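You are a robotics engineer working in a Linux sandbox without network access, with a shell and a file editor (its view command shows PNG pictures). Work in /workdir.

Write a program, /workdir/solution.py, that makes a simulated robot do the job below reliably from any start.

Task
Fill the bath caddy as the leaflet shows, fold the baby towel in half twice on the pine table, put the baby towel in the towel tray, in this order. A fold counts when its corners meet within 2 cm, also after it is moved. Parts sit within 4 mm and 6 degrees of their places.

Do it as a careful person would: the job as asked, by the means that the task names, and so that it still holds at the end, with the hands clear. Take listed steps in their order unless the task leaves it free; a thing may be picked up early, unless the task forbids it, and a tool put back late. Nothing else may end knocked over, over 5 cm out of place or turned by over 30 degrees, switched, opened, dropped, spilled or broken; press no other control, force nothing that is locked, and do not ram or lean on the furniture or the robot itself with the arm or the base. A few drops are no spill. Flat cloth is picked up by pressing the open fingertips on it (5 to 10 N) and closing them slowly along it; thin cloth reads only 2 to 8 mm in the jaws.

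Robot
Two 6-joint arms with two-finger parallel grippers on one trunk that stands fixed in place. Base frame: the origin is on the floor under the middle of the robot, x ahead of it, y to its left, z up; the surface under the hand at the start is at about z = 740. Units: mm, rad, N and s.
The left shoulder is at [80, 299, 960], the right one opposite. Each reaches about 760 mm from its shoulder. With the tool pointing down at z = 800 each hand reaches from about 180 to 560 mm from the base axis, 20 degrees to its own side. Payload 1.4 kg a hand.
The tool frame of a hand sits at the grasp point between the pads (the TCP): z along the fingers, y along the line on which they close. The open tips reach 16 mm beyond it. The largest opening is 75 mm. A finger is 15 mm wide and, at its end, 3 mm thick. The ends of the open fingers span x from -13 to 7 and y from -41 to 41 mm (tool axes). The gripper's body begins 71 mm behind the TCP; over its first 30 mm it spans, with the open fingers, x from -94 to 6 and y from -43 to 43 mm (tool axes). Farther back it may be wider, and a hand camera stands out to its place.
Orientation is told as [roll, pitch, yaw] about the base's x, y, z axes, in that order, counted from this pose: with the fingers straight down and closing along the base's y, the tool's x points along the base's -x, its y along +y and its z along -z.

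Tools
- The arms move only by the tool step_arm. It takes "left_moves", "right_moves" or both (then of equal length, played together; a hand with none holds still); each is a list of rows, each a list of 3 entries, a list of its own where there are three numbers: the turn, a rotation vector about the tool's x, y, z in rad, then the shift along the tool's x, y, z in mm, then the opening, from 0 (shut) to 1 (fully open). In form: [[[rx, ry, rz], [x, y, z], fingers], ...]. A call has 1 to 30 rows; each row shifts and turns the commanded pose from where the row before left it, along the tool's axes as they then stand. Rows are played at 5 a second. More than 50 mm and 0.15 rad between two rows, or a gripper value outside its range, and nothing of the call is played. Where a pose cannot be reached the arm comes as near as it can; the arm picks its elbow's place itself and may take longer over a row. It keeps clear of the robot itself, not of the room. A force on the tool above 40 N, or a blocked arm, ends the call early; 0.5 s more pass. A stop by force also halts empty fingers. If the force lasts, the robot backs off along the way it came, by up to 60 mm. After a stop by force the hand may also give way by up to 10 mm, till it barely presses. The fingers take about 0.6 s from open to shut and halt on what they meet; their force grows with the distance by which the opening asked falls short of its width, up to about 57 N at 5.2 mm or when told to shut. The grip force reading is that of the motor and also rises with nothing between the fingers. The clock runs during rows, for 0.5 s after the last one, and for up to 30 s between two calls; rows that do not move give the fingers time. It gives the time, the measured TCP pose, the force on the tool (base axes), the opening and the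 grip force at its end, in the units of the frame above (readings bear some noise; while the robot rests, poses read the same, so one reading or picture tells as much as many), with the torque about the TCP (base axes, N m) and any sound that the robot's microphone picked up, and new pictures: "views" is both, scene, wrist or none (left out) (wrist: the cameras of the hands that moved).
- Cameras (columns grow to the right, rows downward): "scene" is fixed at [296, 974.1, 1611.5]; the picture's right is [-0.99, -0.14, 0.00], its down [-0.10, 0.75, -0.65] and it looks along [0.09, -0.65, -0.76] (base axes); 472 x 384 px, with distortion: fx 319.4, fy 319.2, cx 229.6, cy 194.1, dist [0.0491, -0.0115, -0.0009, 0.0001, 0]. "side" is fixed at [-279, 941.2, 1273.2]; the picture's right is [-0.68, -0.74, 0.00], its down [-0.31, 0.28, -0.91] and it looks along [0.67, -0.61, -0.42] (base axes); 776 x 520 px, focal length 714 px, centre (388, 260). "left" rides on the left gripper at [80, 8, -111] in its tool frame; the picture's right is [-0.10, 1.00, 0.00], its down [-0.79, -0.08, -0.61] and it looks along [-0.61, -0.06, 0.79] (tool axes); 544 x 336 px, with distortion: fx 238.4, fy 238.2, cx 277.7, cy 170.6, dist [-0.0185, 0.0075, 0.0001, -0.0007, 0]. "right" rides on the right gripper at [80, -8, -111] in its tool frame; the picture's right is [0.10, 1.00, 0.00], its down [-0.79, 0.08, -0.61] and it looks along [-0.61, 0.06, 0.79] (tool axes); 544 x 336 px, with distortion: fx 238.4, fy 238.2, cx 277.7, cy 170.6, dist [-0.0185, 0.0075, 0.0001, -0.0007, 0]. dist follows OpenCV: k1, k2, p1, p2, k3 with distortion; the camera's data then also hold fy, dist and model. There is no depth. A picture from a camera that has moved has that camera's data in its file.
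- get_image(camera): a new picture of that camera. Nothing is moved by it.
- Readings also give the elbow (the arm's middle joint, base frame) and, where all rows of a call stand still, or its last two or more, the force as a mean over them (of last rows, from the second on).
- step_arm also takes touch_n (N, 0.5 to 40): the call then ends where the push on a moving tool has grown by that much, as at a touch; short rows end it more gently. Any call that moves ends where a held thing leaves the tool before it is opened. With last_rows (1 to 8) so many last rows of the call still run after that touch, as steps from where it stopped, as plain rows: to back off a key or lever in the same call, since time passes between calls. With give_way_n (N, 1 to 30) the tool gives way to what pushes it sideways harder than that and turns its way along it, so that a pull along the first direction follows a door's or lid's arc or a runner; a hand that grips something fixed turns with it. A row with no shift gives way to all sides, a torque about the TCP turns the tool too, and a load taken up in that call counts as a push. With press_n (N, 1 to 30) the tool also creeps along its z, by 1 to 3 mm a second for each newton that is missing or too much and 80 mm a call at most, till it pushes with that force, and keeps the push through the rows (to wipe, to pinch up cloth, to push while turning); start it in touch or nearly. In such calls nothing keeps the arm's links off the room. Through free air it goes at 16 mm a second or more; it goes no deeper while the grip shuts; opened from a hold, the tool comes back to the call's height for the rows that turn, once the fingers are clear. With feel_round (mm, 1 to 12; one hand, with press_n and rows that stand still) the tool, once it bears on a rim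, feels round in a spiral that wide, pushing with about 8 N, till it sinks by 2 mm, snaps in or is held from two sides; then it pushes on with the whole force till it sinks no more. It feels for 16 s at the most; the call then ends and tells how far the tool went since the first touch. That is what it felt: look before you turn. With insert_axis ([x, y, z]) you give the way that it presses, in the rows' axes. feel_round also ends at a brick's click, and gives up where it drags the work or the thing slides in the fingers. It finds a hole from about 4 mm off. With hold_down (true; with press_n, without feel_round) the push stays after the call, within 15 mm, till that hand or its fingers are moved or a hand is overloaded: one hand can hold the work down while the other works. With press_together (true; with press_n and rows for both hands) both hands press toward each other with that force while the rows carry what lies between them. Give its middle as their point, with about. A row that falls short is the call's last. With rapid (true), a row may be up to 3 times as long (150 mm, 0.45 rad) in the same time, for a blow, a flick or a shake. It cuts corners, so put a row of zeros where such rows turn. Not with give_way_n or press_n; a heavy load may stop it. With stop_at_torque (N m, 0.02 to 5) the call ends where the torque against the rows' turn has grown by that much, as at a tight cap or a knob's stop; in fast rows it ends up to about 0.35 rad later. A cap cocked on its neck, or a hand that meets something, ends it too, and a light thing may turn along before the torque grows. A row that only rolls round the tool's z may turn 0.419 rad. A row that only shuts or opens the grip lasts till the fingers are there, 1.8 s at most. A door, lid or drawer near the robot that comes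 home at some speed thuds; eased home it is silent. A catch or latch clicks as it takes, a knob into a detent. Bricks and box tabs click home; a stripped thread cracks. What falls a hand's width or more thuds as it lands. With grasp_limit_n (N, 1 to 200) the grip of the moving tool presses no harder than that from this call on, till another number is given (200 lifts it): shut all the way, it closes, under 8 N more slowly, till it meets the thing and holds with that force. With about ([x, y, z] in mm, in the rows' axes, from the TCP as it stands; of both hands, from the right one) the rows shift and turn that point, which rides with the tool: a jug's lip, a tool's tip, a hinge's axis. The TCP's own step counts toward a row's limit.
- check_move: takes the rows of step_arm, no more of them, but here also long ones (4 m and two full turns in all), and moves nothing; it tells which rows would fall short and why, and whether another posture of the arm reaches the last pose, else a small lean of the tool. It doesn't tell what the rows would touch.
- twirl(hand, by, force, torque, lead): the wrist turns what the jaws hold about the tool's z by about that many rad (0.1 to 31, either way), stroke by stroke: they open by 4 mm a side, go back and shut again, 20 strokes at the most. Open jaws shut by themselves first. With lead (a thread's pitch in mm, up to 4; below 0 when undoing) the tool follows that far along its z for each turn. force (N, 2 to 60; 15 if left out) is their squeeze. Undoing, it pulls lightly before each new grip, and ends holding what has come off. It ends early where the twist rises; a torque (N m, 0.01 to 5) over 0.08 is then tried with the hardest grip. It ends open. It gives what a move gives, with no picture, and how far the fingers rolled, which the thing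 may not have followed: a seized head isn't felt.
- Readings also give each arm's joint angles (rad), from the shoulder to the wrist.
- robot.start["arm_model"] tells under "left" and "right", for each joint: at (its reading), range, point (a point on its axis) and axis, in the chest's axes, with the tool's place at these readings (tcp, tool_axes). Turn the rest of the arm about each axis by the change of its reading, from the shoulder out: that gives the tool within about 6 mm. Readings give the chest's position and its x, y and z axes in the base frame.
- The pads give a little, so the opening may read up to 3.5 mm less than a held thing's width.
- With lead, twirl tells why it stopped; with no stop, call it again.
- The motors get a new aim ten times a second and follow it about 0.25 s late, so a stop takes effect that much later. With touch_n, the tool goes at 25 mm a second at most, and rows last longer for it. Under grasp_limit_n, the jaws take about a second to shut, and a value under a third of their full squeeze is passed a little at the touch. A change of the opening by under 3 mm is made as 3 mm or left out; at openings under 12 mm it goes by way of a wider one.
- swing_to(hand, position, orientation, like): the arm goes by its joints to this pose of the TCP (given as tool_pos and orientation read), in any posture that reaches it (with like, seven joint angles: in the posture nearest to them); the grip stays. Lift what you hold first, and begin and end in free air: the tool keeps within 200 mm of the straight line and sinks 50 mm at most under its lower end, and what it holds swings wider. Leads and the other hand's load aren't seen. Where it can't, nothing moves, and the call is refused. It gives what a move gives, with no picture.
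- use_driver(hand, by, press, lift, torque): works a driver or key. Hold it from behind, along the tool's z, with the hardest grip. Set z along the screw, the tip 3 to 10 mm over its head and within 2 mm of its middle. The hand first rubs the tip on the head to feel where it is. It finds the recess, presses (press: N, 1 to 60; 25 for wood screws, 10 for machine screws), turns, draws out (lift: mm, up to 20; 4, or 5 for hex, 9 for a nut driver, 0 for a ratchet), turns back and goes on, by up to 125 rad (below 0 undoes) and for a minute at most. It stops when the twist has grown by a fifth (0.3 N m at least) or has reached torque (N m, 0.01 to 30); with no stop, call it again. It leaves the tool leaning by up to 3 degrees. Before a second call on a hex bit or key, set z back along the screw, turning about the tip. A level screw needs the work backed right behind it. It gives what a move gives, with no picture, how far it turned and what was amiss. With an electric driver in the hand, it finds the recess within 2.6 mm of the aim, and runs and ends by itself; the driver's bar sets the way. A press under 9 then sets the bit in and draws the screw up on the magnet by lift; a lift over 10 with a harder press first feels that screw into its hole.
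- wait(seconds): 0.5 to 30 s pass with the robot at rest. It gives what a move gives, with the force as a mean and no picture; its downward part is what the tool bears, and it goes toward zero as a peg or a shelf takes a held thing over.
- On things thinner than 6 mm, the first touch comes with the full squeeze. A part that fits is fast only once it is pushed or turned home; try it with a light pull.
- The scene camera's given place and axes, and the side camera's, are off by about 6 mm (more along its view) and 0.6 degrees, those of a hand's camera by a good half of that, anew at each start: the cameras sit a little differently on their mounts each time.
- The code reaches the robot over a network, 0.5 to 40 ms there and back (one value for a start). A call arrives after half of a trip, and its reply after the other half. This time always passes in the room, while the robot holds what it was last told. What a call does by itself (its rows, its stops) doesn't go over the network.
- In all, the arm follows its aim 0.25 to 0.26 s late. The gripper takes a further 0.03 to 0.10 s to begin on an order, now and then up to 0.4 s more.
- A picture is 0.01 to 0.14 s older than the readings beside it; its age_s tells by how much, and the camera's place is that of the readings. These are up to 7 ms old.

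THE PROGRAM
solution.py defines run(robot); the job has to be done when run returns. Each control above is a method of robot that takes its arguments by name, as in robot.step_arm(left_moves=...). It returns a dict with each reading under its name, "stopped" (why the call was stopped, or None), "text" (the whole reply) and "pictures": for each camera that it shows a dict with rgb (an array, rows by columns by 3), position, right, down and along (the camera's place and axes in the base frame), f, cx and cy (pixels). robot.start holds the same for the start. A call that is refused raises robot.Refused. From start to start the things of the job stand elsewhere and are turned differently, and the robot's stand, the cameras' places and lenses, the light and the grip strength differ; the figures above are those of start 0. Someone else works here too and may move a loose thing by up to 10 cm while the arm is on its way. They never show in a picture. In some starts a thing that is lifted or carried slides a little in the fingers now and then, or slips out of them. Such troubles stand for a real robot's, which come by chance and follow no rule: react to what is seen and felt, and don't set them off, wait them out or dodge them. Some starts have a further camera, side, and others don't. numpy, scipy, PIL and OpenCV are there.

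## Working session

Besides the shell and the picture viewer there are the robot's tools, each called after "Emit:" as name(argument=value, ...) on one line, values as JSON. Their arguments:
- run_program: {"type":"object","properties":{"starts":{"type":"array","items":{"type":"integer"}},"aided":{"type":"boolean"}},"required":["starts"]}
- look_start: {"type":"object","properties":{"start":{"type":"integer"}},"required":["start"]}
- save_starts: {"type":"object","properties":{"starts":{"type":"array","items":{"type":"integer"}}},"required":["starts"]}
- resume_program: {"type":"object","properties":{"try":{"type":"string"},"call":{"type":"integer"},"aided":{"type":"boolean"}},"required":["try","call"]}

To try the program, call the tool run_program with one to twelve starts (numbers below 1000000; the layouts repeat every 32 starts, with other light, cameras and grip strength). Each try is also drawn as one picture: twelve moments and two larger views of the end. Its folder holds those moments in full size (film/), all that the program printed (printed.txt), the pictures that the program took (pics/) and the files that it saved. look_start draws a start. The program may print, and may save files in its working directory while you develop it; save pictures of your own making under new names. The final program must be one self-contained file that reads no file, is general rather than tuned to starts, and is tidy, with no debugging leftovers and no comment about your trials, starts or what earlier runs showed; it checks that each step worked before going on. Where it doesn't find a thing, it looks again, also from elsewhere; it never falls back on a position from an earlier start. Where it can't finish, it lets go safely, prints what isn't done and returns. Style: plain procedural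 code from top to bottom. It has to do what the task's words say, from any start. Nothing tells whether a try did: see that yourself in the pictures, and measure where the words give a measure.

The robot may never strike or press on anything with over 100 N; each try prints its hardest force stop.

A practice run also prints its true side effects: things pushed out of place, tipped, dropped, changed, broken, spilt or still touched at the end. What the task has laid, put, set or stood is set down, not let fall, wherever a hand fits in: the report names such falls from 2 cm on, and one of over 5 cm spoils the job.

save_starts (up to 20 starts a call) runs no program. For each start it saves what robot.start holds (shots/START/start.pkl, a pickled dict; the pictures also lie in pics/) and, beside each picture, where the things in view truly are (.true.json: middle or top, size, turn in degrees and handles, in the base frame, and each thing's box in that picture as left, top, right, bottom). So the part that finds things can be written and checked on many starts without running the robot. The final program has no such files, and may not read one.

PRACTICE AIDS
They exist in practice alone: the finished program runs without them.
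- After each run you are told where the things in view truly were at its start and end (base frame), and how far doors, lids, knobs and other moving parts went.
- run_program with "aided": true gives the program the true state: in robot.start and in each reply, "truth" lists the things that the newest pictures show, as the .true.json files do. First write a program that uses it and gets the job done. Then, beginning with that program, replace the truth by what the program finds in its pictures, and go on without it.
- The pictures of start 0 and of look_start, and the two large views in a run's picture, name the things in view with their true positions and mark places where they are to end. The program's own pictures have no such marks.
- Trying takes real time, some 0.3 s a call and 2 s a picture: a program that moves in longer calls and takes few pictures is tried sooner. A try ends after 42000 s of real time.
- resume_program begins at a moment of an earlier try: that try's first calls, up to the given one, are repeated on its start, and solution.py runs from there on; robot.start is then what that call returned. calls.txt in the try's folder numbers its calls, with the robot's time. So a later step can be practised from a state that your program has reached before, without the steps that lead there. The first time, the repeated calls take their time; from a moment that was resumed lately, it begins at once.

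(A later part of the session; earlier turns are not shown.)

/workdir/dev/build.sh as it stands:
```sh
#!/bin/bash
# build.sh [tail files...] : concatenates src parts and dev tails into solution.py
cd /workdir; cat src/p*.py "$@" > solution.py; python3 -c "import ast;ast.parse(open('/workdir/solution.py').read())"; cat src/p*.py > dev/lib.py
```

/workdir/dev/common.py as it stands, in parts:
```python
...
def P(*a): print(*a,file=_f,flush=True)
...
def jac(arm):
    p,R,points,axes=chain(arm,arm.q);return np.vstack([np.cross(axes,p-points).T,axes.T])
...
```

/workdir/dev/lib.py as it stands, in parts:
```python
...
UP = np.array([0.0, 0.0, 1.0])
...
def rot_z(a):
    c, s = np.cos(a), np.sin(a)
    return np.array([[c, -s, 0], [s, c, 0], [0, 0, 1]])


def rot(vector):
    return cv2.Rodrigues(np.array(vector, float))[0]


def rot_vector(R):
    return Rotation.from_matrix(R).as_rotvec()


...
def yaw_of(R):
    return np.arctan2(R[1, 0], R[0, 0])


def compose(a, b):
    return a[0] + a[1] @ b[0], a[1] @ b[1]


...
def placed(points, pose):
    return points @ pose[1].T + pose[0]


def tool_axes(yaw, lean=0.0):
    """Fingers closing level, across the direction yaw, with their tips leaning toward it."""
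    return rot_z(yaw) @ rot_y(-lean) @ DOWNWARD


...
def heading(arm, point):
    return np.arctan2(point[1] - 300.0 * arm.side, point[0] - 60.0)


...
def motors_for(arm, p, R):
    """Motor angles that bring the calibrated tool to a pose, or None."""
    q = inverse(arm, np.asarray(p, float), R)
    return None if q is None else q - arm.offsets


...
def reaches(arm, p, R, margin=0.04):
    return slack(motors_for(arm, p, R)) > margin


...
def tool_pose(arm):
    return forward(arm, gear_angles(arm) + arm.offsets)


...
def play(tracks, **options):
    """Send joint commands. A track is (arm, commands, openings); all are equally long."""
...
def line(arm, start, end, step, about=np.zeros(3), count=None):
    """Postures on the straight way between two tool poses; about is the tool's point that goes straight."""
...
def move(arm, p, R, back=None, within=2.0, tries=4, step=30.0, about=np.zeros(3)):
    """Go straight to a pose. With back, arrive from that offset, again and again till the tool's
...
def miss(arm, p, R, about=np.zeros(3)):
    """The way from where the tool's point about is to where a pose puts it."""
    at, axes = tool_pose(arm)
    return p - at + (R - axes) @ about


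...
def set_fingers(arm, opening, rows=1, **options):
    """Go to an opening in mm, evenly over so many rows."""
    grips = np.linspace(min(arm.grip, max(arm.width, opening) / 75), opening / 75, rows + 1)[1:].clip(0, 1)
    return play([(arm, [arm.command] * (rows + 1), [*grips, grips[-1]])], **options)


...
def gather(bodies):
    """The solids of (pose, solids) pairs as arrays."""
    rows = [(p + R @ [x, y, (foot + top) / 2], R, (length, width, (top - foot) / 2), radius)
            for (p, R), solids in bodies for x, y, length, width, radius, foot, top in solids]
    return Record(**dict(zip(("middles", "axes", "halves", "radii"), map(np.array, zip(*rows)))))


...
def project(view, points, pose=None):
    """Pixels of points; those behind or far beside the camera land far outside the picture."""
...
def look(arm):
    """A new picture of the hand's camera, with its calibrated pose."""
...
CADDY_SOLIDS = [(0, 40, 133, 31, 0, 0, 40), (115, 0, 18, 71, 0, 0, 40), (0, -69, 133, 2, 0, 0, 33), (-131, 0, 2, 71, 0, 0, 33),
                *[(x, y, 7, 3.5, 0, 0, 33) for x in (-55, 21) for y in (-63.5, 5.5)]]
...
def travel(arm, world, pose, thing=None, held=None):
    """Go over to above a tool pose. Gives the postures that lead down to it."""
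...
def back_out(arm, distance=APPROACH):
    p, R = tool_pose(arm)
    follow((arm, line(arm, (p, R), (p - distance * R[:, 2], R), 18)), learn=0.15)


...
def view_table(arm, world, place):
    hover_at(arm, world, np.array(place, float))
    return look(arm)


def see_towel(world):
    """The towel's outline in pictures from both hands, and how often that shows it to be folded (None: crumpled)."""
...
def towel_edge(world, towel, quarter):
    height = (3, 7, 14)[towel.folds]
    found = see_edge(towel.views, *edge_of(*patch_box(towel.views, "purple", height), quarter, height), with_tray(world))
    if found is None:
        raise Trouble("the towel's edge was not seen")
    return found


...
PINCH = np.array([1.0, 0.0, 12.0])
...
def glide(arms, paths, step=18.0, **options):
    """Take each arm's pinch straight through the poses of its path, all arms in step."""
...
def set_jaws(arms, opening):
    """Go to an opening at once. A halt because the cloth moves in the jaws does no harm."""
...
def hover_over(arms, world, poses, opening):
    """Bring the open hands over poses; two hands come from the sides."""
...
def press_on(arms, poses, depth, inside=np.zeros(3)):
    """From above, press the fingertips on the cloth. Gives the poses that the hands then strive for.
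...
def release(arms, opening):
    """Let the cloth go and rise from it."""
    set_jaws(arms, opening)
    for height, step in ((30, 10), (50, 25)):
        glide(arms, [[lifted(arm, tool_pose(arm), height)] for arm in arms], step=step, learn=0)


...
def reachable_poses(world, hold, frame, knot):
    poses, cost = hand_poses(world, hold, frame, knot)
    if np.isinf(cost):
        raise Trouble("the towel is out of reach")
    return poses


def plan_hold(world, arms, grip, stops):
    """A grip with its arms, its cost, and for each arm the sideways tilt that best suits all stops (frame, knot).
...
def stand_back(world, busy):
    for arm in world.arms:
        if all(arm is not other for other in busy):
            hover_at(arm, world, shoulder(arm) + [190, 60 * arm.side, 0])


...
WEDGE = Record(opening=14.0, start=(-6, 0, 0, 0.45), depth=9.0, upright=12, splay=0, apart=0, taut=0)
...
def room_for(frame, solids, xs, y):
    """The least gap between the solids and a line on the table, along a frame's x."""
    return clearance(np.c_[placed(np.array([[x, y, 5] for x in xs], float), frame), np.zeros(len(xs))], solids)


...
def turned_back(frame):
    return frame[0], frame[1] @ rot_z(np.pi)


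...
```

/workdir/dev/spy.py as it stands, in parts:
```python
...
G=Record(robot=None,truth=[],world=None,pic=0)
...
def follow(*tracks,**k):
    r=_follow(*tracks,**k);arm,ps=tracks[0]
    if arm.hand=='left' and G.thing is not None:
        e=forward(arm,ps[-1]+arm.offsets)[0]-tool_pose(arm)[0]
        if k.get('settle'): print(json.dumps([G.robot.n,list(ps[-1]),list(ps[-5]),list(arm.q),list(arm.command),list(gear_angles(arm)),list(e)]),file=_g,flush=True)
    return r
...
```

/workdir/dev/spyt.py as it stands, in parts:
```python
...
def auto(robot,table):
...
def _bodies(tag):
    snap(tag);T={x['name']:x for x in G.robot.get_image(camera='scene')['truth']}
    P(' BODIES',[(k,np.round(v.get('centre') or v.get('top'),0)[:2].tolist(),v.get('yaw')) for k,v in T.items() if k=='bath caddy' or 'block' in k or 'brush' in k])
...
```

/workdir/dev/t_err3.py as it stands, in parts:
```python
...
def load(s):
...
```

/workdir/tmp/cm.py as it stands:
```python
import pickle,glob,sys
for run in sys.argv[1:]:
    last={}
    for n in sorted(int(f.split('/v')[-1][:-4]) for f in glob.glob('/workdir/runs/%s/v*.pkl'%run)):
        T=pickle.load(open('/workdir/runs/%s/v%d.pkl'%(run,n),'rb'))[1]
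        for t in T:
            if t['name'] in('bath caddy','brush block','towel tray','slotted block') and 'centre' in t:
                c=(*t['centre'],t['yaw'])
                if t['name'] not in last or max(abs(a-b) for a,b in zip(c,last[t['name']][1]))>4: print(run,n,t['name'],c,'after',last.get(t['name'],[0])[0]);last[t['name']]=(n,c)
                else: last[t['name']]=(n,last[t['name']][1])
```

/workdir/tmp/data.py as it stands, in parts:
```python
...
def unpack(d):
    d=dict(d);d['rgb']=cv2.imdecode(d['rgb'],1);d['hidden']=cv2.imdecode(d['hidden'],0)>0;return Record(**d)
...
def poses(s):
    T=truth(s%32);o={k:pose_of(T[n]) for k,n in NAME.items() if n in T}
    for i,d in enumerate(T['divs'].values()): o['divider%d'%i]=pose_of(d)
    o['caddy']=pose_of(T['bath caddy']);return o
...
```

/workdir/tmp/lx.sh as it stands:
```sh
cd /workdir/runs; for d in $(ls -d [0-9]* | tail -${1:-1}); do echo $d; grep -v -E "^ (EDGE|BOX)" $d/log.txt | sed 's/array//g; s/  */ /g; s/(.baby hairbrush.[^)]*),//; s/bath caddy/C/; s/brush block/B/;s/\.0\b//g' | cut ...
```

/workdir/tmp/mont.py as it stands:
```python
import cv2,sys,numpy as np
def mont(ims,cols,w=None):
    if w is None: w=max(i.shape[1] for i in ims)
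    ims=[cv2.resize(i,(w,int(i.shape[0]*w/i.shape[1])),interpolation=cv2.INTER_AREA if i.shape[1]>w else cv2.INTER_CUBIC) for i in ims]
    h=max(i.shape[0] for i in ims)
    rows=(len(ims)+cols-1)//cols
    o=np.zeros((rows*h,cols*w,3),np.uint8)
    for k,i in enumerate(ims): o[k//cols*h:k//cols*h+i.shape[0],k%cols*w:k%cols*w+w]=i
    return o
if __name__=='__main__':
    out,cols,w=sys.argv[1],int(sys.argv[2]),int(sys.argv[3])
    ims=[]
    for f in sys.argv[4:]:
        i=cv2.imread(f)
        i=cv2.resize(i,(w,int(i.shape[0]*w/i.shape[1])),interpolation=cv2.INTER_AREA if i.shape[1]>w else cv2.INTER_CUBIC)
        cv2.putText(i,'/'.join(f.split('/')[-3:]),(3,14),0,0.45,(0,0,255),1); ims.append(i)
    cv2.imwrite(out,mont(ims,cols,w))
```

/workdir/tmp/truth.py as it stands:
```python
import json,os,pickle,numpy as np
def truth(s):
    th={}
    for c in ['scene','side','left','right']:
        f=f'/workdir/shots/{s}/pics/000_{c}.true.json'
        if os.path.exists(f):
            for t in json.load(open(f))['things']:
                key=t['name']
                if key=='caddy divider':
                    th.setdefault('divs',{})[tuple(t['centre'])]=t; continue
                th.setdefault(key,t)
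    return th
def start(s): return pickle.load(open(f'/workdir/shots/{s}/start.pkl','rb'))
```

```bash
cd /workdir/tmp; cat tv.py; ls ../runs/079_start1/ | tr '\n' ' ' | sed 's/state[0-9]*.pkl//g'; echo; grep -E "SNAP|STAGE" ../runs/079_start1/log.txt | sed -n '14,40p' | cut -c1-120; python3 cm.py 078_start1 | grep caddy | tail -5;  python3 cm.py 078_start5 | grep caddy | tail -5
```

```text
# tv.py RUN:n,n ... : zoomed crops of saved hand views round the towel, upright
from data import *
from mont import mont
ims=[]
for arg in sys.argv[1:]:
    run,idx=arg.split(':')
    have=sorted(int(f.split('/v')[-1][:-4]) for f in glob.glob('/workdir/runs/%s/v*.pkl'%run))
    for n in idx.split(','):
        n=min(have,key=lambda k:abs(k-int(n)))
        v,T=pickle.load(open('/workdir/runs/%s/v%s.pkl'%(run,n),'rb'));v=unpack(v);im=v.rgb[...,::-1].copy()
        t=next((t for t in T if t['name']=='baby towel'),None)
        if t is None: continue
        px=project(v,np.array(t['corners'],float)).clip(0,[543,335]);m=(px.min(0)+px.max(0))/2;w=min(max(np.ptp(px,axis=0)*[1,1.33])*1.35+20,440);m=m.clip([w/2,w*.375],[544-w/2,336-w*.375])
        im=cv2.resize(cv2.getRectSubPix(im,(int(w),int(w*.75)),(float(m[0]),float(m[1]))),(400,300),interpolation=cv2.INTER_CUBIC)
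        for k,q in enumerate(project(v,np.array(t['own_corners'],float))):
            x,y=((q-m)*400/int(w)+[200,150]).clip(-999,999).astype(int);cv2.circle(im,(int(x),int(y)),2,[(0,255,0),(0,255,255),(0,0,255),(255,255,255)][k],-1)
        im=im[::-1,::-1].copy();cv2.putText(im,run[-2:]+' %d'%n,(5,15),0,.5,(0,0,255));ims.append(im)
cv2.imwrite('/workdir/tmp/a.png',mont(ims,min(4,len(ims))))
calls.txt film film.png land.txt log.txt pics printed.txt solution.py                                        v10.pkl v102.pkl v106.pkl v122.pkl v127.pkl v13.pkl v131.pkl v135.pkl v139.pkl v155.pkl v16.pkl v160.pkl v164.pkl v168.pkl v172.pkl v189.pkl v19.pkl v193.pkl v197.pkl v201.pkl v208.pkl v210.pkl v22.pkl v220.pkl v222.pkl v226.pkl v228.pkl v238.pkl v242.pkl v246.pkl v25.pkl v250.pkl v256.pkl v264.pkl v268.pkl v278.pkl v28.pkl v282.pkl v286.pkl v290.pkl v294.pkl v300.pkl v310.pkl v32.pkl v321.pkl v335.pkl v35.pkl v38.pkl v4.pkl v41.pkl v44.pkl v47.pkl v50.pkl v57.pkl v61.pkl v65.pkl v69.pkl v7.pkl v73.pkl v89.pkl v94.pkl v98.pkl 
STAGE 0 172
SNAP push 173 [270 186 743 284 -69 743 615 -38 743 601 207 743] 759.0 0.99
SNAP pushed 183 [269 189 743 284 -69 743 615 -38 743 601 207 743] 759.0 0.99
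SNAP fold1 185 [269 189 743 284 -69 743 615 -38 743 601 207 743] 759.0 0.99
STAGE 0 201
SNAP grip 214 [287 181 743 292 -55 754 607 -44 743 592 213 743] 758.0 0.95
SNAP carry 216 [286 186 757 299 -57 766 607 -44 743 592 213 743] 766.0 0.95
SNAP carry 218 [221 180 903 229 -66 913 449 -53 743 478 182 744] 913.0 0.71
SNAP carry 224 [407 211 824 374 -33 834 449 -53 743 477 181 744] 834.0 0.51
SNAP carry 230 [454 203 792 420 -35 789 449 -53 743 477 181 744] 795.0 0.5
SNAP fold1 234 [464 184 782 446 -44 750 449 -53 743 477 181 744] 782.0 0.49
STAGE 1 250
SNAP grip 260 [465 184 774 432 -48 754 433 -57 743 477 181 744] 774.0 0.47
SNAP carry 262 [465 184 774 456  92 855 459  86 840 477 181 744] 864.0 0.3
SNAP carry 266 [465 184 774 468 154 819 470 148 807 477 181 744] 841.0 0.26
SNAP carry 270 [465 184 774 476 181 780 478 170 770 477 181 744] 809.0 0.25
SNAP fold2 274 [464 184 773 475 181 779 478 170 771 477 181 744] 783.0 0.25
STAGE 2 290
SNAP grip 304 [467 184 765 478 181 772 483 169 763 480 180 743] 784.0 0.23
SNAP carry 306 [458 171 750 469 164 755 468 145 759 468 159 743] 786.0 0.24
SNAP carry 308 [519 -47 749 530 -49 754 548 -83 754 523 -49 743] 832.0 0.22
SNAP carry 312 [ 531 -175  753  536 -173  759  558 -205  757  536 -172  747] 785.0 0.26
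SNAP tray 316 [ 531 -173  753  537 -171  759  559 -203  756  536 -171  747] 779.0 0.28
SNAP jog 330 [ 515 -147  753  520 -146  759  546 -169  757  521 -147  747] 780.0 0.28
078_start1 4 bath caddy (515.0, 324.0, 760.0, -81.0) after 0
078_start1 707 bath caddy (447.0, 315.0, 760.0, -106.0) after 697
078_start1 794 bath caddy (463.0, 275.0, 760.0, -90.0) after 784
078_start5 4 bath caddy (469.0, 328.0, 760.0, -89.0) after 0
078_start5 629 bath caddy (376.0, 274.0, 776.0, -110.0) after 619
078_start5 652 bath caddy (289.0, 278.0, 865.0, -16.0) after 637
078_start5 656 bath caddy (293.0, 291.0, 783.0, -13.0) after 652
```

```bash
cd /workdir/tmp; cat > zv.py <<'EOF'
# zv.py size RUN:n:x,y,z ... : zoom saved hand views round a point
from data import *
from mont import mont
ims=[];size=float(sys.argv[1])
for arg in sys.argv[2:]:
    run,n,pt=arg.split(':');pt=np.array(eval(pt),float)
    have=sorted(int(f.split('/v')[-1][:-4]) for f in glob.glob('/workdir/runs/%s/v*.pkl'%run));n=min(have,key=lambda k:abs(k-int(n)))
    v,T=pickle.load(open('/workdir/runs/%s/v%s.pkl'%(run,n),'rb'));v=unpack(v);im=v.rgb[...,::-1].copy()
    m=project(v,pt[None])[0];w=int(size*238/((pt-v.p)@v.R[:,2]))
    im=cv2.resize(cv2.getRectSubPix(im,(w,int(w*.75)),(float(m[0]),float(m[1]))),(480,360),interpolation=cv2.INTER_CUBIC)[::-1,::-1].copy()
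    cv2.putText(im,run[-2:]+' %d'%n,(5,15),0,.5,(0,0,255));ims.append(im)
cv2.imwrite('/workdir/tmp/a.png',mont(ims,min(3,len(ims))))
EOF
python3 zv.py 220 079_start5:69:469,195,750 079_start5:168:469,230,750 079_start5:222:420,190,780 079_start1:69:470,185,750 079_start4:61:250,185,750 079_start4:125:300,200,790
```

```text
(no output)
```

View /workdir/tmp/a.png

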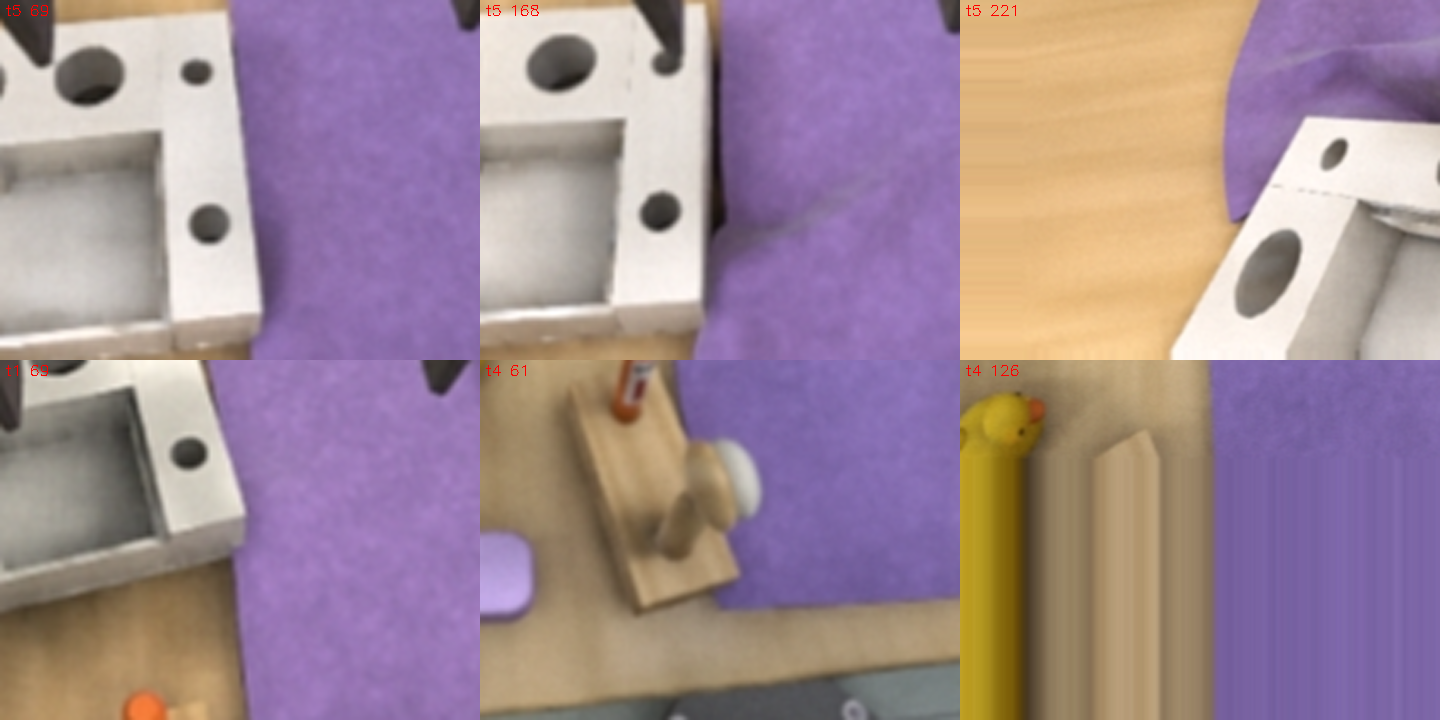

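```bash
cd /workdir
cat > dev/tail_x.py <<'EOF'

def run(robot):
    robot,L,Rt=auto(robot,[('079_start%d'%s,73) for s in (1,4,5)]);world=robot.extra;S=[]
    def tell(tag,pose):
        r=robot.last;tau=jac(L).T@np.r_[np.array(r['left_force'])/1000,r['left_ft_torque']];S.append((L.q-L.command,tau))
        P(tag,L.width,-miss(L,*pose,PINCH),rot_vector(tool_pose(L)[1]@pose[1].T)*100,r['left_force'])
    try:
        towel=see_towel(world)
        edge,half=towel_edge(world,towel,3)
        ys=np.arange(12-half,half-12,4)
        crowd=[(world.caddy,CADDY_SOLIDS),*world.stands.values()]
        gaps,pose=min(((np.array([room_for(edge,gather([body]),[0],y) for y in ys]),body[0]) for body in crowd),key=lambda item:item[0].min())
        y=np.average(ys,weights=np.exp(-gaps/2.5))
        wall=turned_back(compose(edge,(np.array([-np.interp(y,ys,gaps),y,0]),np.eye(3))));n=wall[1][:,0]
        W=Record(**{**vars(WEDGE),'start':(-5,0,0,.3)})
        hold=plan_hold(world,[L],W,[(wall,W.start)]);poses=reachable_poses(world,hold,wall,hold.start)
        stand_back(world,[L]);hover_over([L],world,[(p-30*n,R) for p,R in poses],14)
        p,R=press_on([L],poses,3,-12*n)[0];tell('on',poses[0])
        K=np.array([80,80,80,10,10,10.]);base=L.command.copy()
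        for N in (8,16,22):
            ff=jac(L)[:3].T@(-N*UP)/1000/K
            play([(L,[base+ff]*3,[L.grip]*3)]);tell(N,poses[0])
        way=R[:,1]*np.sign(R[2,1]);lead=L.command-motors_for(L,p,R)
        for o in (22,30,38,46,54):
            play([(L,[motors_for(L,p+way*(o-14)/2,R)+lead]*3,[o/75]*3)]);tell(o,(poses[0][0]+way*(o-14)/2,R));P(robot.last['left_finger_force']);_bodies('open')
        look(L)
        back_out(L,90);_bodies('end')
        view_table(L,world,(wall[0]-[80,30,0])[:2])
    except Exception: P(traceback.format_exc()[-600:])
    d,t=np.array(S).transpose(1,0,2);P('K',(d*t).sum(0)/(d*d).sum(0))
EOF
dev/build.sh dev/common.py dev/spy.py dev/spyt.py dev/tail_x.py
```

```text
(no output)
```

Emit:
resume_program(try="079_start5", call=73, aided=true)

```text
start 5: the program ran to its end; ended at 169 s after 50 calls; force stops 0; side effects: none; picture: runs/082_start5/film.png
truly, at the start (base frame, mm): bath caddy middle [469.0, 328.0, 760.0], turned -89.0 degrees; bath foam bottle middle [634.0, 426.0, 802.0], turned -35.0 degrees; shampoo bottle middle [381.0, 678.0, 799.0], turned -38.0 degrees; body milk bottle middle [454.0, 510.0, 794.0], turned 0.0 degrees; massage oil bottle middle [525.0, 513.0, 789.0], turned 46.0 degrees; caddy divider middle [292.0, 632.0, 769.0], turned -107.0 degrees; caddy divider middle [277.0, 582.0, 769.0], turned -107.0 degrees; baby soap middle [284.0, 479.0, 752.0], turned -9.0 degrees; cream jar middle [466.0, 585.0, 763.0], turned -153.0 degrees; little duck middle [333.0, 367.0, 764.0], turned 167.0 degrees; baby hairbrush middle [235.0, 258.0, 805.0], turned -96.0 degrees; bath thermometer middle [297.0, 254.0, 797.0], turned -96.0 degrees; baby towel middle [458.0, 71.0, 745.0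], its own corners [[289.0, 198.0, 743.0], [292.0, -60.0, 743.0], [628.0, -32.0, 743.0], [623.0, 194.0, 743.0]], 95% lying open; pine table top [595.0, 200.0, 740.0], turned -90.0 degrees; towel tray top [469.0, -257.0, 744.0], turned -80.0 degrees; brush block middle [266.0, 258.0, 756.0], turned -96.0 degrees
truly, at the end (base frame, mm): bath caddy middle [473.0, 351.0, 760.0], turned -86.0 degrees; bath foam bottle middle [634.0, 426.0, 802.0], turned -35.0 degrees; shampoo bottle middle [381.0, 678.0, 799.0], turned -38.0 degrees; body milk bottle middle [454.0, 510.0, 794.0], turned 0.0 degrees; massage oil bottle middle [525.0, 513.0, 789.0], turned 46.0 degrees; caddy divider middle [292.0, 632.0, 769.0], turned -107.0 degrees; caddy divider middle [277.0, 582.0, 769.0], turned -107.0 degrees; baby soap middle [284.0, 479.0, 752.0], turned -9.0 degrees; cream jar middle [466.0, 585.0, 763.0], turned -153.0 degrees; little duck middle [333.0, 367.0, 764.0], turned 167.0 degrees; baby hairbrush middle [235.0, 258.0, 805.0], turned -96.0 degrees; bath thermometer middle [297.0, 254.0, 797.0], turned -96.0 degrees; baby towel middle [455.0, 87.0, 744.0], its own corners [[301.0, 222.0, 743.0], [291.0, -38.0, 743.0], [624.0, -37.0, 743.0], [604.0, 213.0, 743.0]], 94% lying open; pine table top [595.0, 200.0, 740.0], turned -90.0 degrees; towel tray top [469.0, -257.0, 744.0], turned -80.0 degrees; brush block middle [266.0, 258.0, 756.0], turned -96.0 degrees
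```

```bash
bash /workdir/tmp/lx.sh
```

```text
082_start5
resumed 0.2 ('079_start5', 73)
TUCK 12.000000000000002
on 13.7 [-1.5 -0.3 5.1] [-0.1 0. -0.1] [2.3, -0.7, 6.4]
8 13.7 [-1.4 -0.6 3.8] [-0.1 -0. -0.4] [-1.9, 0.6, 14.2]
16 13.3 [-1.7 -0.8 2.9] [ 0.1 0. -0.7] [-4, 2.5, 22.7]
22 13.3 [-1.6 -0.9 1.9] [-0.1 0.3 -1. ] [-4.3, 2.1, 27.6]
22 20.5 [-1.6 -1.1 2. ] [ 1.3 0.3 -1.5] [-0.7, 0, 27.8]
0
SNAP open 101 [288 199 743 292 -60 743 628 -33 743 620 196 743] 769 0.95
 BODIES [('C', [470, 330], -90),  ('B', [266, 258], -96)]
30 27.7 [-3.6 -3.4 0.8] [ 1.7 0.8 -2.6] [4.7, -3.6, 28.1]
0.1
SNAP open 104 [289 203 743 292 -57 743 627 -33 743 619 197 743] 768 0.95
 BODIES [('C', [471, 335], -90),  ('B', [266, 258], -96)]
38 35.7 [-3.6 -5.5 0.8] [ 1.7 1. -3.3] [4, -3.6, 28.1]
0.1
SNAP open 107 [293 208 743 292 -52 743 627 -34 743 618 198 743] 767 0.94
 BODIES [('C', [472, 340], -90),  ('B', [266, 258], -96)]
46 42.9 [-3.4 -7.9 0.8] [ 1.3 0.6 -4.2] [5.4, -6.2, 27.6]
0.1
SNAP open 110 [299 214 743 291 -45 743 626 -34 743 618 198 743] 767 0.94
 BODIES [('C', [473, 345], -88),  ('B', [266, 258], -96)]
54 50.2 [ -2.3 -10. 0.5] [ 0.7 0.3 -5.8] [3.8, -6, 28.1]
0.2
SNAP open 113 [303 219 743 290 -40 743 626 -36 743 617 199 743] 766 0.93
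 BODIES [('C', [473, 351], -86),  ('B', [266, 258], -96)]
SNAP end 118 [301 222 743 291 -38 743 624 -37 743 604 213 743] 763 0.94
 BODIES [('C', [473, 351], -86),  ('B', [266, 258], -96)]
K [80.1 82.2 76.8 7.7 8.5 9.8]
```

Emit:
resume_program(try="079_start1", call=73, aided=true)

```text
start 1: the program ran to its end; ended at 163 s after 50 calls; force stops 0; side effects: none; picture: runs/083_start1/film.png
truly, at the start (base frame, mm): bath caddy middle [515.0, 324.0, 760.0], turned -81.0 degrees; bath foam bottle middle [493.0, 675.0, 802.0], turned 38.0 degrees; shampoo bottle middle [398.0, 644.0, 799.0], turned 143.0 degrees; body milk bottle middle [370.0, 428.0, 794.0], turned -31.0 degrees; massage oil bottle middle [635.0, 515.0, 789.0], turned -174.0 degrees; caddy divider middle [264.0, 499.0, 769.0], turned -57.0 degrees; caddy divider middle [292.0, 456.0, 769.0], turned -57.0 degrees; baby soap middle [316.0, 587.0, 752.0], turned 131.0 degrees; cream jar middle [560.0, 583.0, 763.0], turned -170.0 degrees; little duck middle [320.0, 318.0, 764.0], turned 78.0 degrees; baby hairbrush middle [310.0, 212.0, 805.0], turned -81.0 degrees; bath thermometer middle [371.0, 225.0, 797.0], turned -81.0 degrees; baby towel middle [442.0, 63.0, 745.0], its own corners [[269.0, 186.0, 743.0], [280.0, -73.0, 743.0], [615.0, -36.0, 743.0], [604.0, 191.0, 743.0]], 96% lying open; pine table top [595.0, 200.0, 740.0], turned -90.0 degrees; towel tray top [474.0, -237.0, 744.0], turned -87.0 degrees; slotted block middle [278.0, 478.0, 750.0], turned -57.0 degrees
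truly, at the end (base frame, mm): bath caddy middle [516.0, 329.0, 760.0], turned -81.0 degrees; bath foam bottle middle [493.0, 675.0, 802.0], turned 38.0 degrees; shampoo bottle middle [398.0, 644.0, 799.0], turned 143.0 degrees; body milk bottle middle [370.0, 428.0, 794.0], turned -31.0 degrees; massage oil bottle middle [635.0, 515.0, 789.0], turned -174.0 degrees; caddy divider middle [264.0, 499.0, 769.0], turned -57.0 degrees; caddy divider middle [292.0, 456.0, 769.0], turned -57.0 degrees; baby soap middle [316.0, 587.0, 752.0], turned 131.0 degrees; cream jar middle [560.0, 583.0, 763.0], turned -170.0 degrees; little duck middle [320.0, 318.0, 764.0], turned 78.0 degrees; baby hairbrush middle [310.0, 212.0, 805.0], turned -81.0 degrees; bath thermometer middle [371.0, 225.0, 797.0], turned -81.0 degrees; baby towel middle [442.0, 65.0, 745.0], its own corners [[270.0, 187.0, 743.0], [280.0, -73.0, 743.0], [615.0, -36.0, 743.0], [599.0, 194.0, 743.0]], 95% lying open; pine table top [595.0, 200.0, 740.0], turned -90.0 degrees; towel tray top [474.0, -237.0, 744.0], turned -87.0 degrees; brush block middle [340.0, 220.0, 756.0], turned -81.0 degrees
```

Emit:
resume_program(try="079_start4", call=73, aided=true)

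```text
start 4: the program ran to its end; ended at 162 s after 50 calls; force stops 0; side effects: none; picture: runs/084_start4/film.png
truly, at the start (base frame, mm): bath caddy middle [539.0, 335.0, 760.0], turned -95.0 degrees; bath foam bottle middle [460.0, 696.0, 802.0], turned -129.0 degrees; shampoo bottle middle [263.0, 418.0, 799.0], turned -34.0 degrees; body milk bottle middle [398.0, 594.0, 794.0], turned -154.0 degrees; massage oil bottle middle [353.0, 758.0, 789.0], turned 15.0 degrees; caddy divider middle [390.0, 489.0, 769.0], turned -122.0 degrees; caddy divider middle [362.0, 444.0, 769.0], turned -122.0 degrees; baby soap middle [248.0, 296.0, 752.0], turned -93.0 degrees; cream jar middle [630.0, 552.0, 763.0], turned -100.0 degrees; little duck middle [358.0, 310.0, 764.0], turned -79.0 degrees; baby hairbrush middle [251.0, 207.0, 805.0], turned -80.0 degrees; bath thermometer middle [311.0, 221.0, 797.0], turned -80.0 degrees; baby towel middle [388.0, 58.0, 745.0], its own corners [[225.0, 191.0, 748.0], [216.0, -66.0, 743.0], [552.0, -55.0, 743.0], [561.0, 172.0, 743.0]], 95% lying open; pine table top [595.0, 200.0, 740.0], turned -90.0 degrees; towel tray top [491.0, -267.0, 744.0], turned -57.0 degrees; brush block middle [281.0, 215.0, 756.0], turned -80.0 degrees
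truly, at the end (base frame, mm): bath caddy middle [539.0, 335.0, 760.0], turned -95.0 degrees; bath foam bottle middle [460.0, 696.0, 802.0], turned -129.0 degrees; shampoo bottle middle [263.0, 418.0, 799.0], turned -34.0 degrees; body milk bottle middle [398.0, 594.0, 794.0], turned -154.0 degrees; massage oil bottle middle [353.0, 758.0, 789.0], turned 15.0 degrees; caddy divider middle [390.0, 489.0, 769.0], turned -122.0 degrees; caddy divider middle [362.0, 444.0, 769.0], turned -122.0 degrees; baby soap middle [248.0, 296.0, 752.0], turned -93.0 degrees; cream jar middle [630.0, 552.0, 763.0], turned -100.0 degrees; little duck middle [358.0, 310.0, 764.0], turned -79.0 degrees; baby hairbrush middle [261.0, 225.0, 805.0], turned -71.0 degrees; bath thermometer middle [319.0, 227.0, 797.0], turned -71.0 degrees; baby towel middle [378.0, 64.0, 744.0], its own corners [[224.0, 201.0, 743.0], [207.0, -49.0, 743.0], [544.0, -67.0, 743.0], [541.0, 188.0, 743.0]], 97% lying open; pine table top [595.0, 200.0, 740.0], turned -90.0 degrees; towel tray top [491.0, -267.0, 744.0], turned -57.0 degrees; brush block middle [290.0, 229.0, 756.0], turned -87.0 degrees
```

```bash
bash /workdir/tmp/lx.sh 2 | grep -v -E "^0(\.[0-9])?$" | grep -A2 -E "^(08|38|54|SNAP end)" | grep -v -- "^--"; cd /workdir/tmp; python3 zv.py 160 082_start5:117:445,205,745 083_start1:117:485,190,745 084_start4:117:245,200,745 082_start5:200:445,205,745 083_start1:200:485,190,745 084_start4:200:245,200,745
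```

```text
083_start1
resumed 0.5 ('079_start1', 73)
TUCK 11.999999999999998
38 34 [ -5. -16.5 -0.3] [-1.5 0.3 -2.5] [4.3, -5.6, 27.9]
SNAP open 107 [269 186 743 280 -73 743 615 -36 743 600 192 743] 769 0.95
 BODIES [('C', [516, 326], -81),  ('B', [340, 220], -81)]
54 49.8 [ -3.8 -27.5 -1.4] [-5.3 -0.1 -3.5] [2.9, -7, 28.2]
SNAP open 113 [270 187 743 280 -73 743 615 -36 743 595 192 743] 769 0.94
 BODIES [('C', [516, 329], -81),  ('B', [340, 220], -81)]
SNAP end 118 [270 187 743 280 -73 743 615 -36 743 599 194 743] 768 0.95
 BODIES [('C', [516, 329], -81),  ('B', [340, 220], -81)]
K [79.4 88.2 89.3 2.3 10.4 6.8]
084_start4
resumed 0.3 ('079_start4', 73)
TUCK 12.000000000000002
38 34.1 [-0.3 -6.4 1.4] [0.6 1.5 0.3] [4, -3.5, 26.6]
SNAP open 107 [228 203 748 212 -55 743 549 -61 743 553 179 743] 763 0.96
 BODIES [('C', [539, 335], -95),  ('B', [286, 222], -88)]
54 49.6 [ -0.4 -14.1 0.4] [-1.9 1.2 1.4] [3.6, -4.3, 25.6]
SNAP open 113 [230 207 752 207 -49 743 544 -67 743 541 188 743] 756 0.96
 BODIES [('C', [539, 335], -95),  ('B', [287, 229], -88)]
SNAP end 118 [224 201 743 207 -49 743 544 -67 743 541 188 743] 757 0.97
 BODIES [('C', [539, 335], -95),  ('B', [290, 229], -87)]
K [15.3 78.9 95.4 8.8 16.9 10.8]
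```

View /workdir/tmp/a.png

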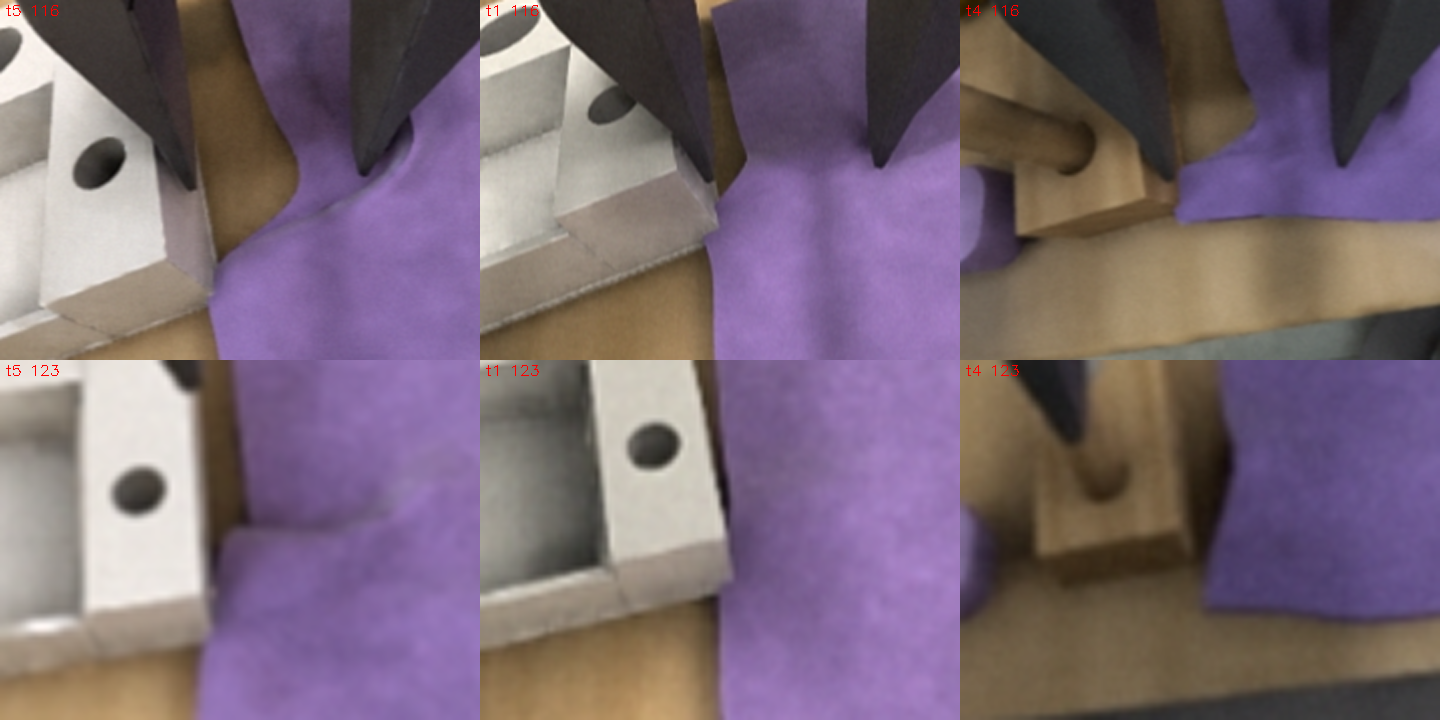

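```bash
cd /workdir
cp dev/tail_x.py dev/tail_wedge.py
cat > dev/tail_x.py <<'EOF'

def run(robot):
    robot,L,Rt=auto(robot,[('079_start%d'%s,73) for s in (1,4,5)]);world=robot.extra;S=[]
    try:
        C=world.caddy;corner=placed(np.array([133,-71,0.]),C)
        stand_back(world,[L])
        R=tool_axes(yaw_of(C[1])+np.pi/2,.1);p=placed(np.array([116,-45,36.]),C)
        hover_over([L],world,[(p,R)],48);move(L,p,R,14*UP,step=15);set_fingers(L,0,grasp_limit_n=200);P(L.width)
        eye=corner+[-110,-150,120]
        for lean in (.5,.6,.7,.8):
            Rr=tool_axes(heading(Rt,eye),lean)
            if reaches(Rt,eye,Rr): break
        follow((Rt,travel(Rt,world,(eye,Rr))),rest=2);look(Rt)
        for h in (15,40):
            follow((L,line(L,tool_pose(L),(p+h*UP,R),6)),learn=0,rest=3);P(h,robot.last['left_force'],miss(L,p,R));look(Rt);P(robot.n);_bodies('up')
        n=-C[1][:,0]
        follow((L,line(L,tool_pose(L),(p+40*UP+25*n,R),6)),learn=0,rest=3);look(Rt);P(robot.n);_bodies('off')
        follow((L,line(L,tool_pose(L),(p+25*n,R),6)),learn=0,rest=3);set_fingers(L,48);back_out(L);_bodies('end')
    except Exception: P(traceback.format_exc()[-600:])
EOF
dev/build.sh dev/common.py dev/spy.py dev/spyt.py dev/tail_x.py
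```

```text
(no output)
```

Emit:
resume_program(try="079_start5", call=73, aided=true)

```text
start 5: the program ran to its end; ended at 152 s after 31 calls; force stops 0; side effects: none; picture: runs/085_start5/film.png
truly, at the start (base frame, mm): bath caddy middle [469.0, 328.0, 760.0], turned -89.0 degrees; bath foam bottle middle [634.0, 426.0, 802.0], turned -35.0 degrees; shampoo bottle middle [381.0, 678.0, 799.0], turned -38.0 degrees; body milk bottle middle [454.0, 510.0, 794.0], turned 0.0 degrees; massage oil bottle middle [525.0, 513.0, 789.0], turned 46.0 degrees; caddy divider middle [292.0, 632.0, 769.0], turned -107.0 degrees; caddy divider middle [277.0, 582.0, 769.0], turned -107.0 degrees; baby soap middle [284.0, 479.0, 752.0], turned -9.0 degrees; cream jar middle [466.0, 585.0, 763.0], turned -153.0 degrees; little duck middle [333.0, 367.0, 764.0], turned 167.0 degrees; baby hairbrush middle [235.0, 258.0, 805.0], turned -96.0 degrees; bath thermometer middle [297.0, 254.0, 797.0], turned -96.0 degrees; baby towel middle [458.0, 71.0, 745.0], its own corners [[289.0, 198.0, 743.0], [292.0, -60.0, 743.0], [628.0, -32.0, 743.0], [623.0, 194.0, 743.0]], 95% lying open; pine table top [595.0, 200.0, 740.0], turned -90.0 degrees; towel tray top [469.0, -257.0, 744.0], turned -80.0 degrees; brush block middle [266.0, 258.0, 756.0], turned -96.0 degrees
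truly, at the end (base frame, mm): bath caddy middle [455.0, 350.0, 760.0], turned -89.0 degrees; bath foam bottle middle [634.0, 426.0, 802.0], turned -35.0 degrees; shampoo bottle middle [381.0, 678.0, 799.0], turned -38.0 degrees; body milk bottle middle [454.0, 510.0, 794.0], turned 0.0 degrees; massage oil bottle middle [525.0, 513.0, 789.0], turned 46.0 degrees; caddy divider middle [292.0, 632.0, 769.0], turned -107.0 degrees; caddy divider middle [277.0, 582.0, 769.0], turned -107.0 degrees; baby soap middle [284.0, 479.0, 752.0], turned -9.0 degrees; cream jar middle [466.0, 585.0, 763.0], turned -153.0 degrees; little duck middle [333.0, 367.0, 764.0], turned 167.0 degrees; baby hairbrush middle [235.0, 258.0, 805.0], turned -96.0 degrees; bath thermometer middle [297.0, 254.0, 797.0], turned -96.0 degrees; baby towel middle [448.0, 92.0, 744.0], its own corners [[283.0, 220.0, 743.0], [287.0, -39.0, 743.0], [620.0, -34.0, 743.0], [602.0, 225.0, 743.0]], 98% lying open; pine table top [595.0, 200.0, 740.0], turned -90.0 degrees; towel tray top [469.0, -257.0, 744.0], turned -80.0 degrees; brush block middle [266.0, 258.0, 756.0], turned -96.0 degrees
```

```bash
bash /workdir/tmp/lx.sh; cd /workdir/tmp; python3 zv.py 170 $(for f in $(ls ../runs/085_start5/v*.pkl | sed 's/.*\/v//; s/.pkl//' | sort -n | tail -3); do echo 085_start5:$f:400,200,760; done)
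```

```text
085_start5
resumed 0.2 ('079_start5', 73)
37.6
15 [0.5, 0.2, -8.4] [ 3.5 -0.1 -2.9]
87
SNAP up 88 [289 198 743 292 -60 743 628 -32 743 620 196 743] 769 0.95
 BODIES [('C', [467, 327], -89),  ('B', [266, 258], -96)]
40 [-0.1, 0.3, -11.1] [ 12.7 0.4 -22.7]
92
SNAP up 93 [284 199 743 292 -60 743 627 -33 743 603 210 743] 779 0.95
 BODIES [('C', [456, 327], -89),  ('B', [266, 258], -96)]
97
SNAP off 98 [284 221 743 287 -39 743 620 -34 743 603 224 743] 782 0.98
 BODIES [('C', [458, 348], -89),  ('B', [266, 258], -96)]
SNAP end 103 [283 220 743 287 -39 743 620 -34 743 602 225 743] 760 0.98
 BODIES [('C', [455, 350], -89),  ('B', [266, 258], -96)]
```

View /workdir/tmp/a.png

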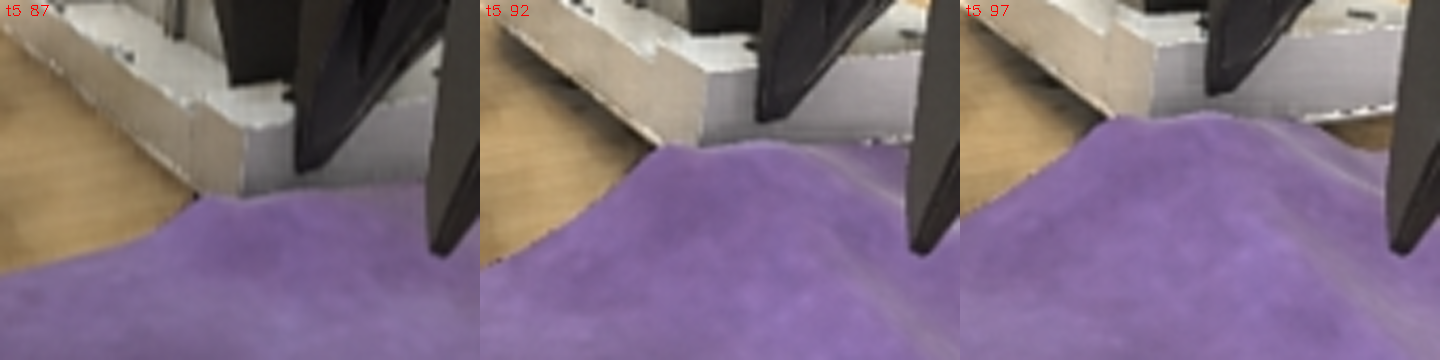

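```bash
cd /workdir; cat > dev/tail_x.py <<'EOF'

STIFF=np.array([80,80,80,10,10,10.])*1000
def lean_on(arm,force,rows=3):
    c=arm.command+jac(arm)[:3].T@force/STIFF
    return play([(arm,[arm.command+(c-arm.command)*min(k/rows,1) for k in range(1,rows+3)],[arm.grip]*(rows+2))])
def run(robot):
    robot,L,Rt=auto(robot,[('079_start%d'%s,73) for s in (1,4,5)]);world=robot.extra;S=[]
    try:
        C=world.caddy;corner=placed(np.array([133,-71,0.]),C);n=-C[1][:,0]
        stand_back(world,[L])
        R=rot(-.35*np.cross(n,UP))@tool_axes(0,.1);p=placed(np.array([45,-45,6.]),C)-16*R[:,2]
        hover_over([L],world,[(p,R)],0);press_on([L],[(p,R)],3);P(lean_on(L,-20*UP)['left_force'])
        spot=corner+42*rot_z(yaw_of(C[1])-.25)[:,0]
        Rr=next(tool_axes(heading(Rt,spot),lean) for lean in np.arange(.3,1.2,.05) if reaches(Rt,spot+70*UP,tool_axes(heading(Rt,spot),lean),.1));P(Rr[:,2])
        pr=spot+UP-16*Rr[:,2]
        hover_over([Rt],world,[(pr-50*n,Rr)],40);glide([Rt],[[(pr+40*UP,Rr)]]);press_on([Rt],[(pr,Rr)],9)
        try: set_fingers(Rt,0,rows=8,grasp_limit_n=200)
        except Trouble as t: P(t);set_jaws([Rt],0)
        P('w',Rt.width);look(Rt);_bodies('pinch')
        top=corner+6*C[1][:,0]+42*UP-16*Rr[:,2]
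        glide([Rt],[[(pr+20*UP+8*n,Rr),(top,Rr)]],step=8,learn=0);P(G.last);look(Rt);_bodies('up')
        for k in range(3):
            r=lean_on(Rt,5*UP);P(k,Rt.width,-miss(Rt,top,Rr,PINCH),r['right_force']);look(Rt);_bodies('up')
        glide([Rt],[[(pr+25*UP-12*n,Rr)]],step=8,learn=0);P(G.last);release([Rt],40);stand_back(world,[L]);back_out(L);_bodies('end')
        view_table(L,world,(corner-[80,30,0])[:2])
    except Exception: P(traceback.format_exc()[-600:])
EOF
dev/build.sh dev/common.py dev/spy.py dev/spyt.py dev/tail_x.py
cat > tmp/lz.sh <<'EOF'
# lz.sh size count x,y,z : last views of the last run
cd /workdir/tmp; d=$(ls ../runs | grep '^[0-9]' | tail -1); python3 zv.py $1 $(for f in $(ls ../runs/$d/v*.pkl | sed 's/.*\/v//; s/.pkl//' | sort -n | tail -$2); do echo $d:$f:$3; done)
EOF
```

```text
(no output)
```

Emit:
resume_program(try="079_start5", call=73, aided=true)

```text
start 5: the program ran to its end; ended at 152 s after 18 calls; force stops 0; side effects: bp caddy is still touched; bp towel is still touched; picture: runs/086_start5/film.png
truly, at the start (base frame, mm): bath caddy middle [469.0, 328.0, 760.0], turned -89.0 degrees; bath foam bottle middle [634.0, 426.0, 802.0], turned -35.0 degrees; shampoo bottle middle [381.0, 678.0, 799.0], turned -38.0 degrees; body milk bottle middle [454.0, 510.0, 794.0], turned 0.0 degrees; massage oil bottle middle [525.0, 513.0, 789.0], turned 46.0 degrees; caddy divider middle [292.0, 632.0, 769.0], turned -107.0 degrees; caddy divider middle [277.0, 582.0, 769.0], turned -107.0 degrees; baby soap middle [284.0, 479.0, 752.0], turned -9.0 degrees; cream jar middle [466.0, 585.0, 763.0], turned -153.0 degrees; little duck middle [333.0, 367.0, 764.0], turned 167.0 degrees; baby hairbrush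 middle [235.0, 258.0, 805.0], turned -96.0 degrees; bath thermometer middle [297.0, 254.0, 797.0], turned -96.0 degrees; baby towel middle [458.0, 71.0, 745.0], its own corners [[289.0, 198.0, 743.0], [292.0, -60.0, 743.0], [628.0, -32.0, 743.0], [623.0, 194.0, 743.0]], 95% lying open; pine table top [595.0, 200.0, 740.0], turned -90.0 degrees; towel tray top [469.0, -257.0, 744.0], turned -80.0 degrees; brush block middle [266.0, 258.0, 756.0], turned -96.0 degrees
truly, at the end (base frame, mm): bath caddy middle [469.0, 328.0, 760.0], turned -89.0 degrees; bath foam bottle middle [634.0, 426.0, 802.0], turned -35.0 degrees; shampoo bottle middle [381.0, 678.0, 799.0], turned -38.0 degrees; body milk bottle middle [454.0, 510.0, 794.0], turned 0.0 degrees; massage oil bottle middle [525.0, 513.0, 789.0], turned 46.0 degrees; caddy divider middle [292.0, 632.0, 769.0], turned -107.0 degrees; caddy divider middle [277.0, 582.0, 769.0], turned -107.0 degrees; baby soap middle [284.0, 479.0, 752.0], turned -9.0 degrees; cream jar middle [466.0, 585.0, 763.0], turned -153.0 degrees; little duck middle [333.0, 367.0, 764.0], turned 167.0 degrees; baby hairbrush middle [235.0, 258.0, 805.0], turned -96.0 degrees; bath thermometer middle [297.0, 254.0, 797.0], turned -96.0 degrees; baby towel middle [455.0, 79.0, 744.0], its own corners [[317.0, 209.0, 743.0], [291.0, -47.0, 743.0], [622.0, -36.0, 743.0], [615.0, 197.0, 743.0]], 89% lying open; pine table top [595.0, 200.0, 740.0], turned -90.0 degrees; towel tray top [469.0, -257.0, 744.0], turned -80.0 degrees; brush block middle [266.0, 258.0, 756.0], turned -96.0 degrees
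```

```bash
bash /workdir/tmp/lx.sh; bash /workdir/tmp/lz.sh 170 6 400,190,760
```

```text
086_start5
resumed 0.2 ('079_start5', 73)
[-1.1, 0.7, 25.6]
[ 0.2 0.3 -0.9]
w 2.3
SNAP pinch 90 [317 209 743 291 -47 743 622 -36 743 615 197 743] 763 0.89
 BODIES [('C', [469, 328], -89),  ('B', [266, 258], -96)]
odies('up')
 ~~~~~^^^^^^^^^^^^^^^^^^^^^^^^^^^^^^^^^^^^^^^^^^^^^^^^^^^^
 File "solution.py", line 2287, in g
 r=f(*a,**k)
 File "solution.py", line 1819, in glide
 count = max(len(line(arm, way[k - 1], way[k], step, PINCH)) for arm, way in zip(arms, ways))
 File "solution.py", line 1819, in <genexpr>
 count = max(len(line(arm, way[k - 1], way[k], step, PINCH)) for arm, way in zip(arms, ways))
 ~~~~^^^^^^^^^^^^^^^^^^^^^^^^^^^^^^^^^^^^^^
 File "solution.py", line 298, in line
 raise Trouble("a pose is out of reach")
<run_path>.Trouble: a pose is out of reach
```

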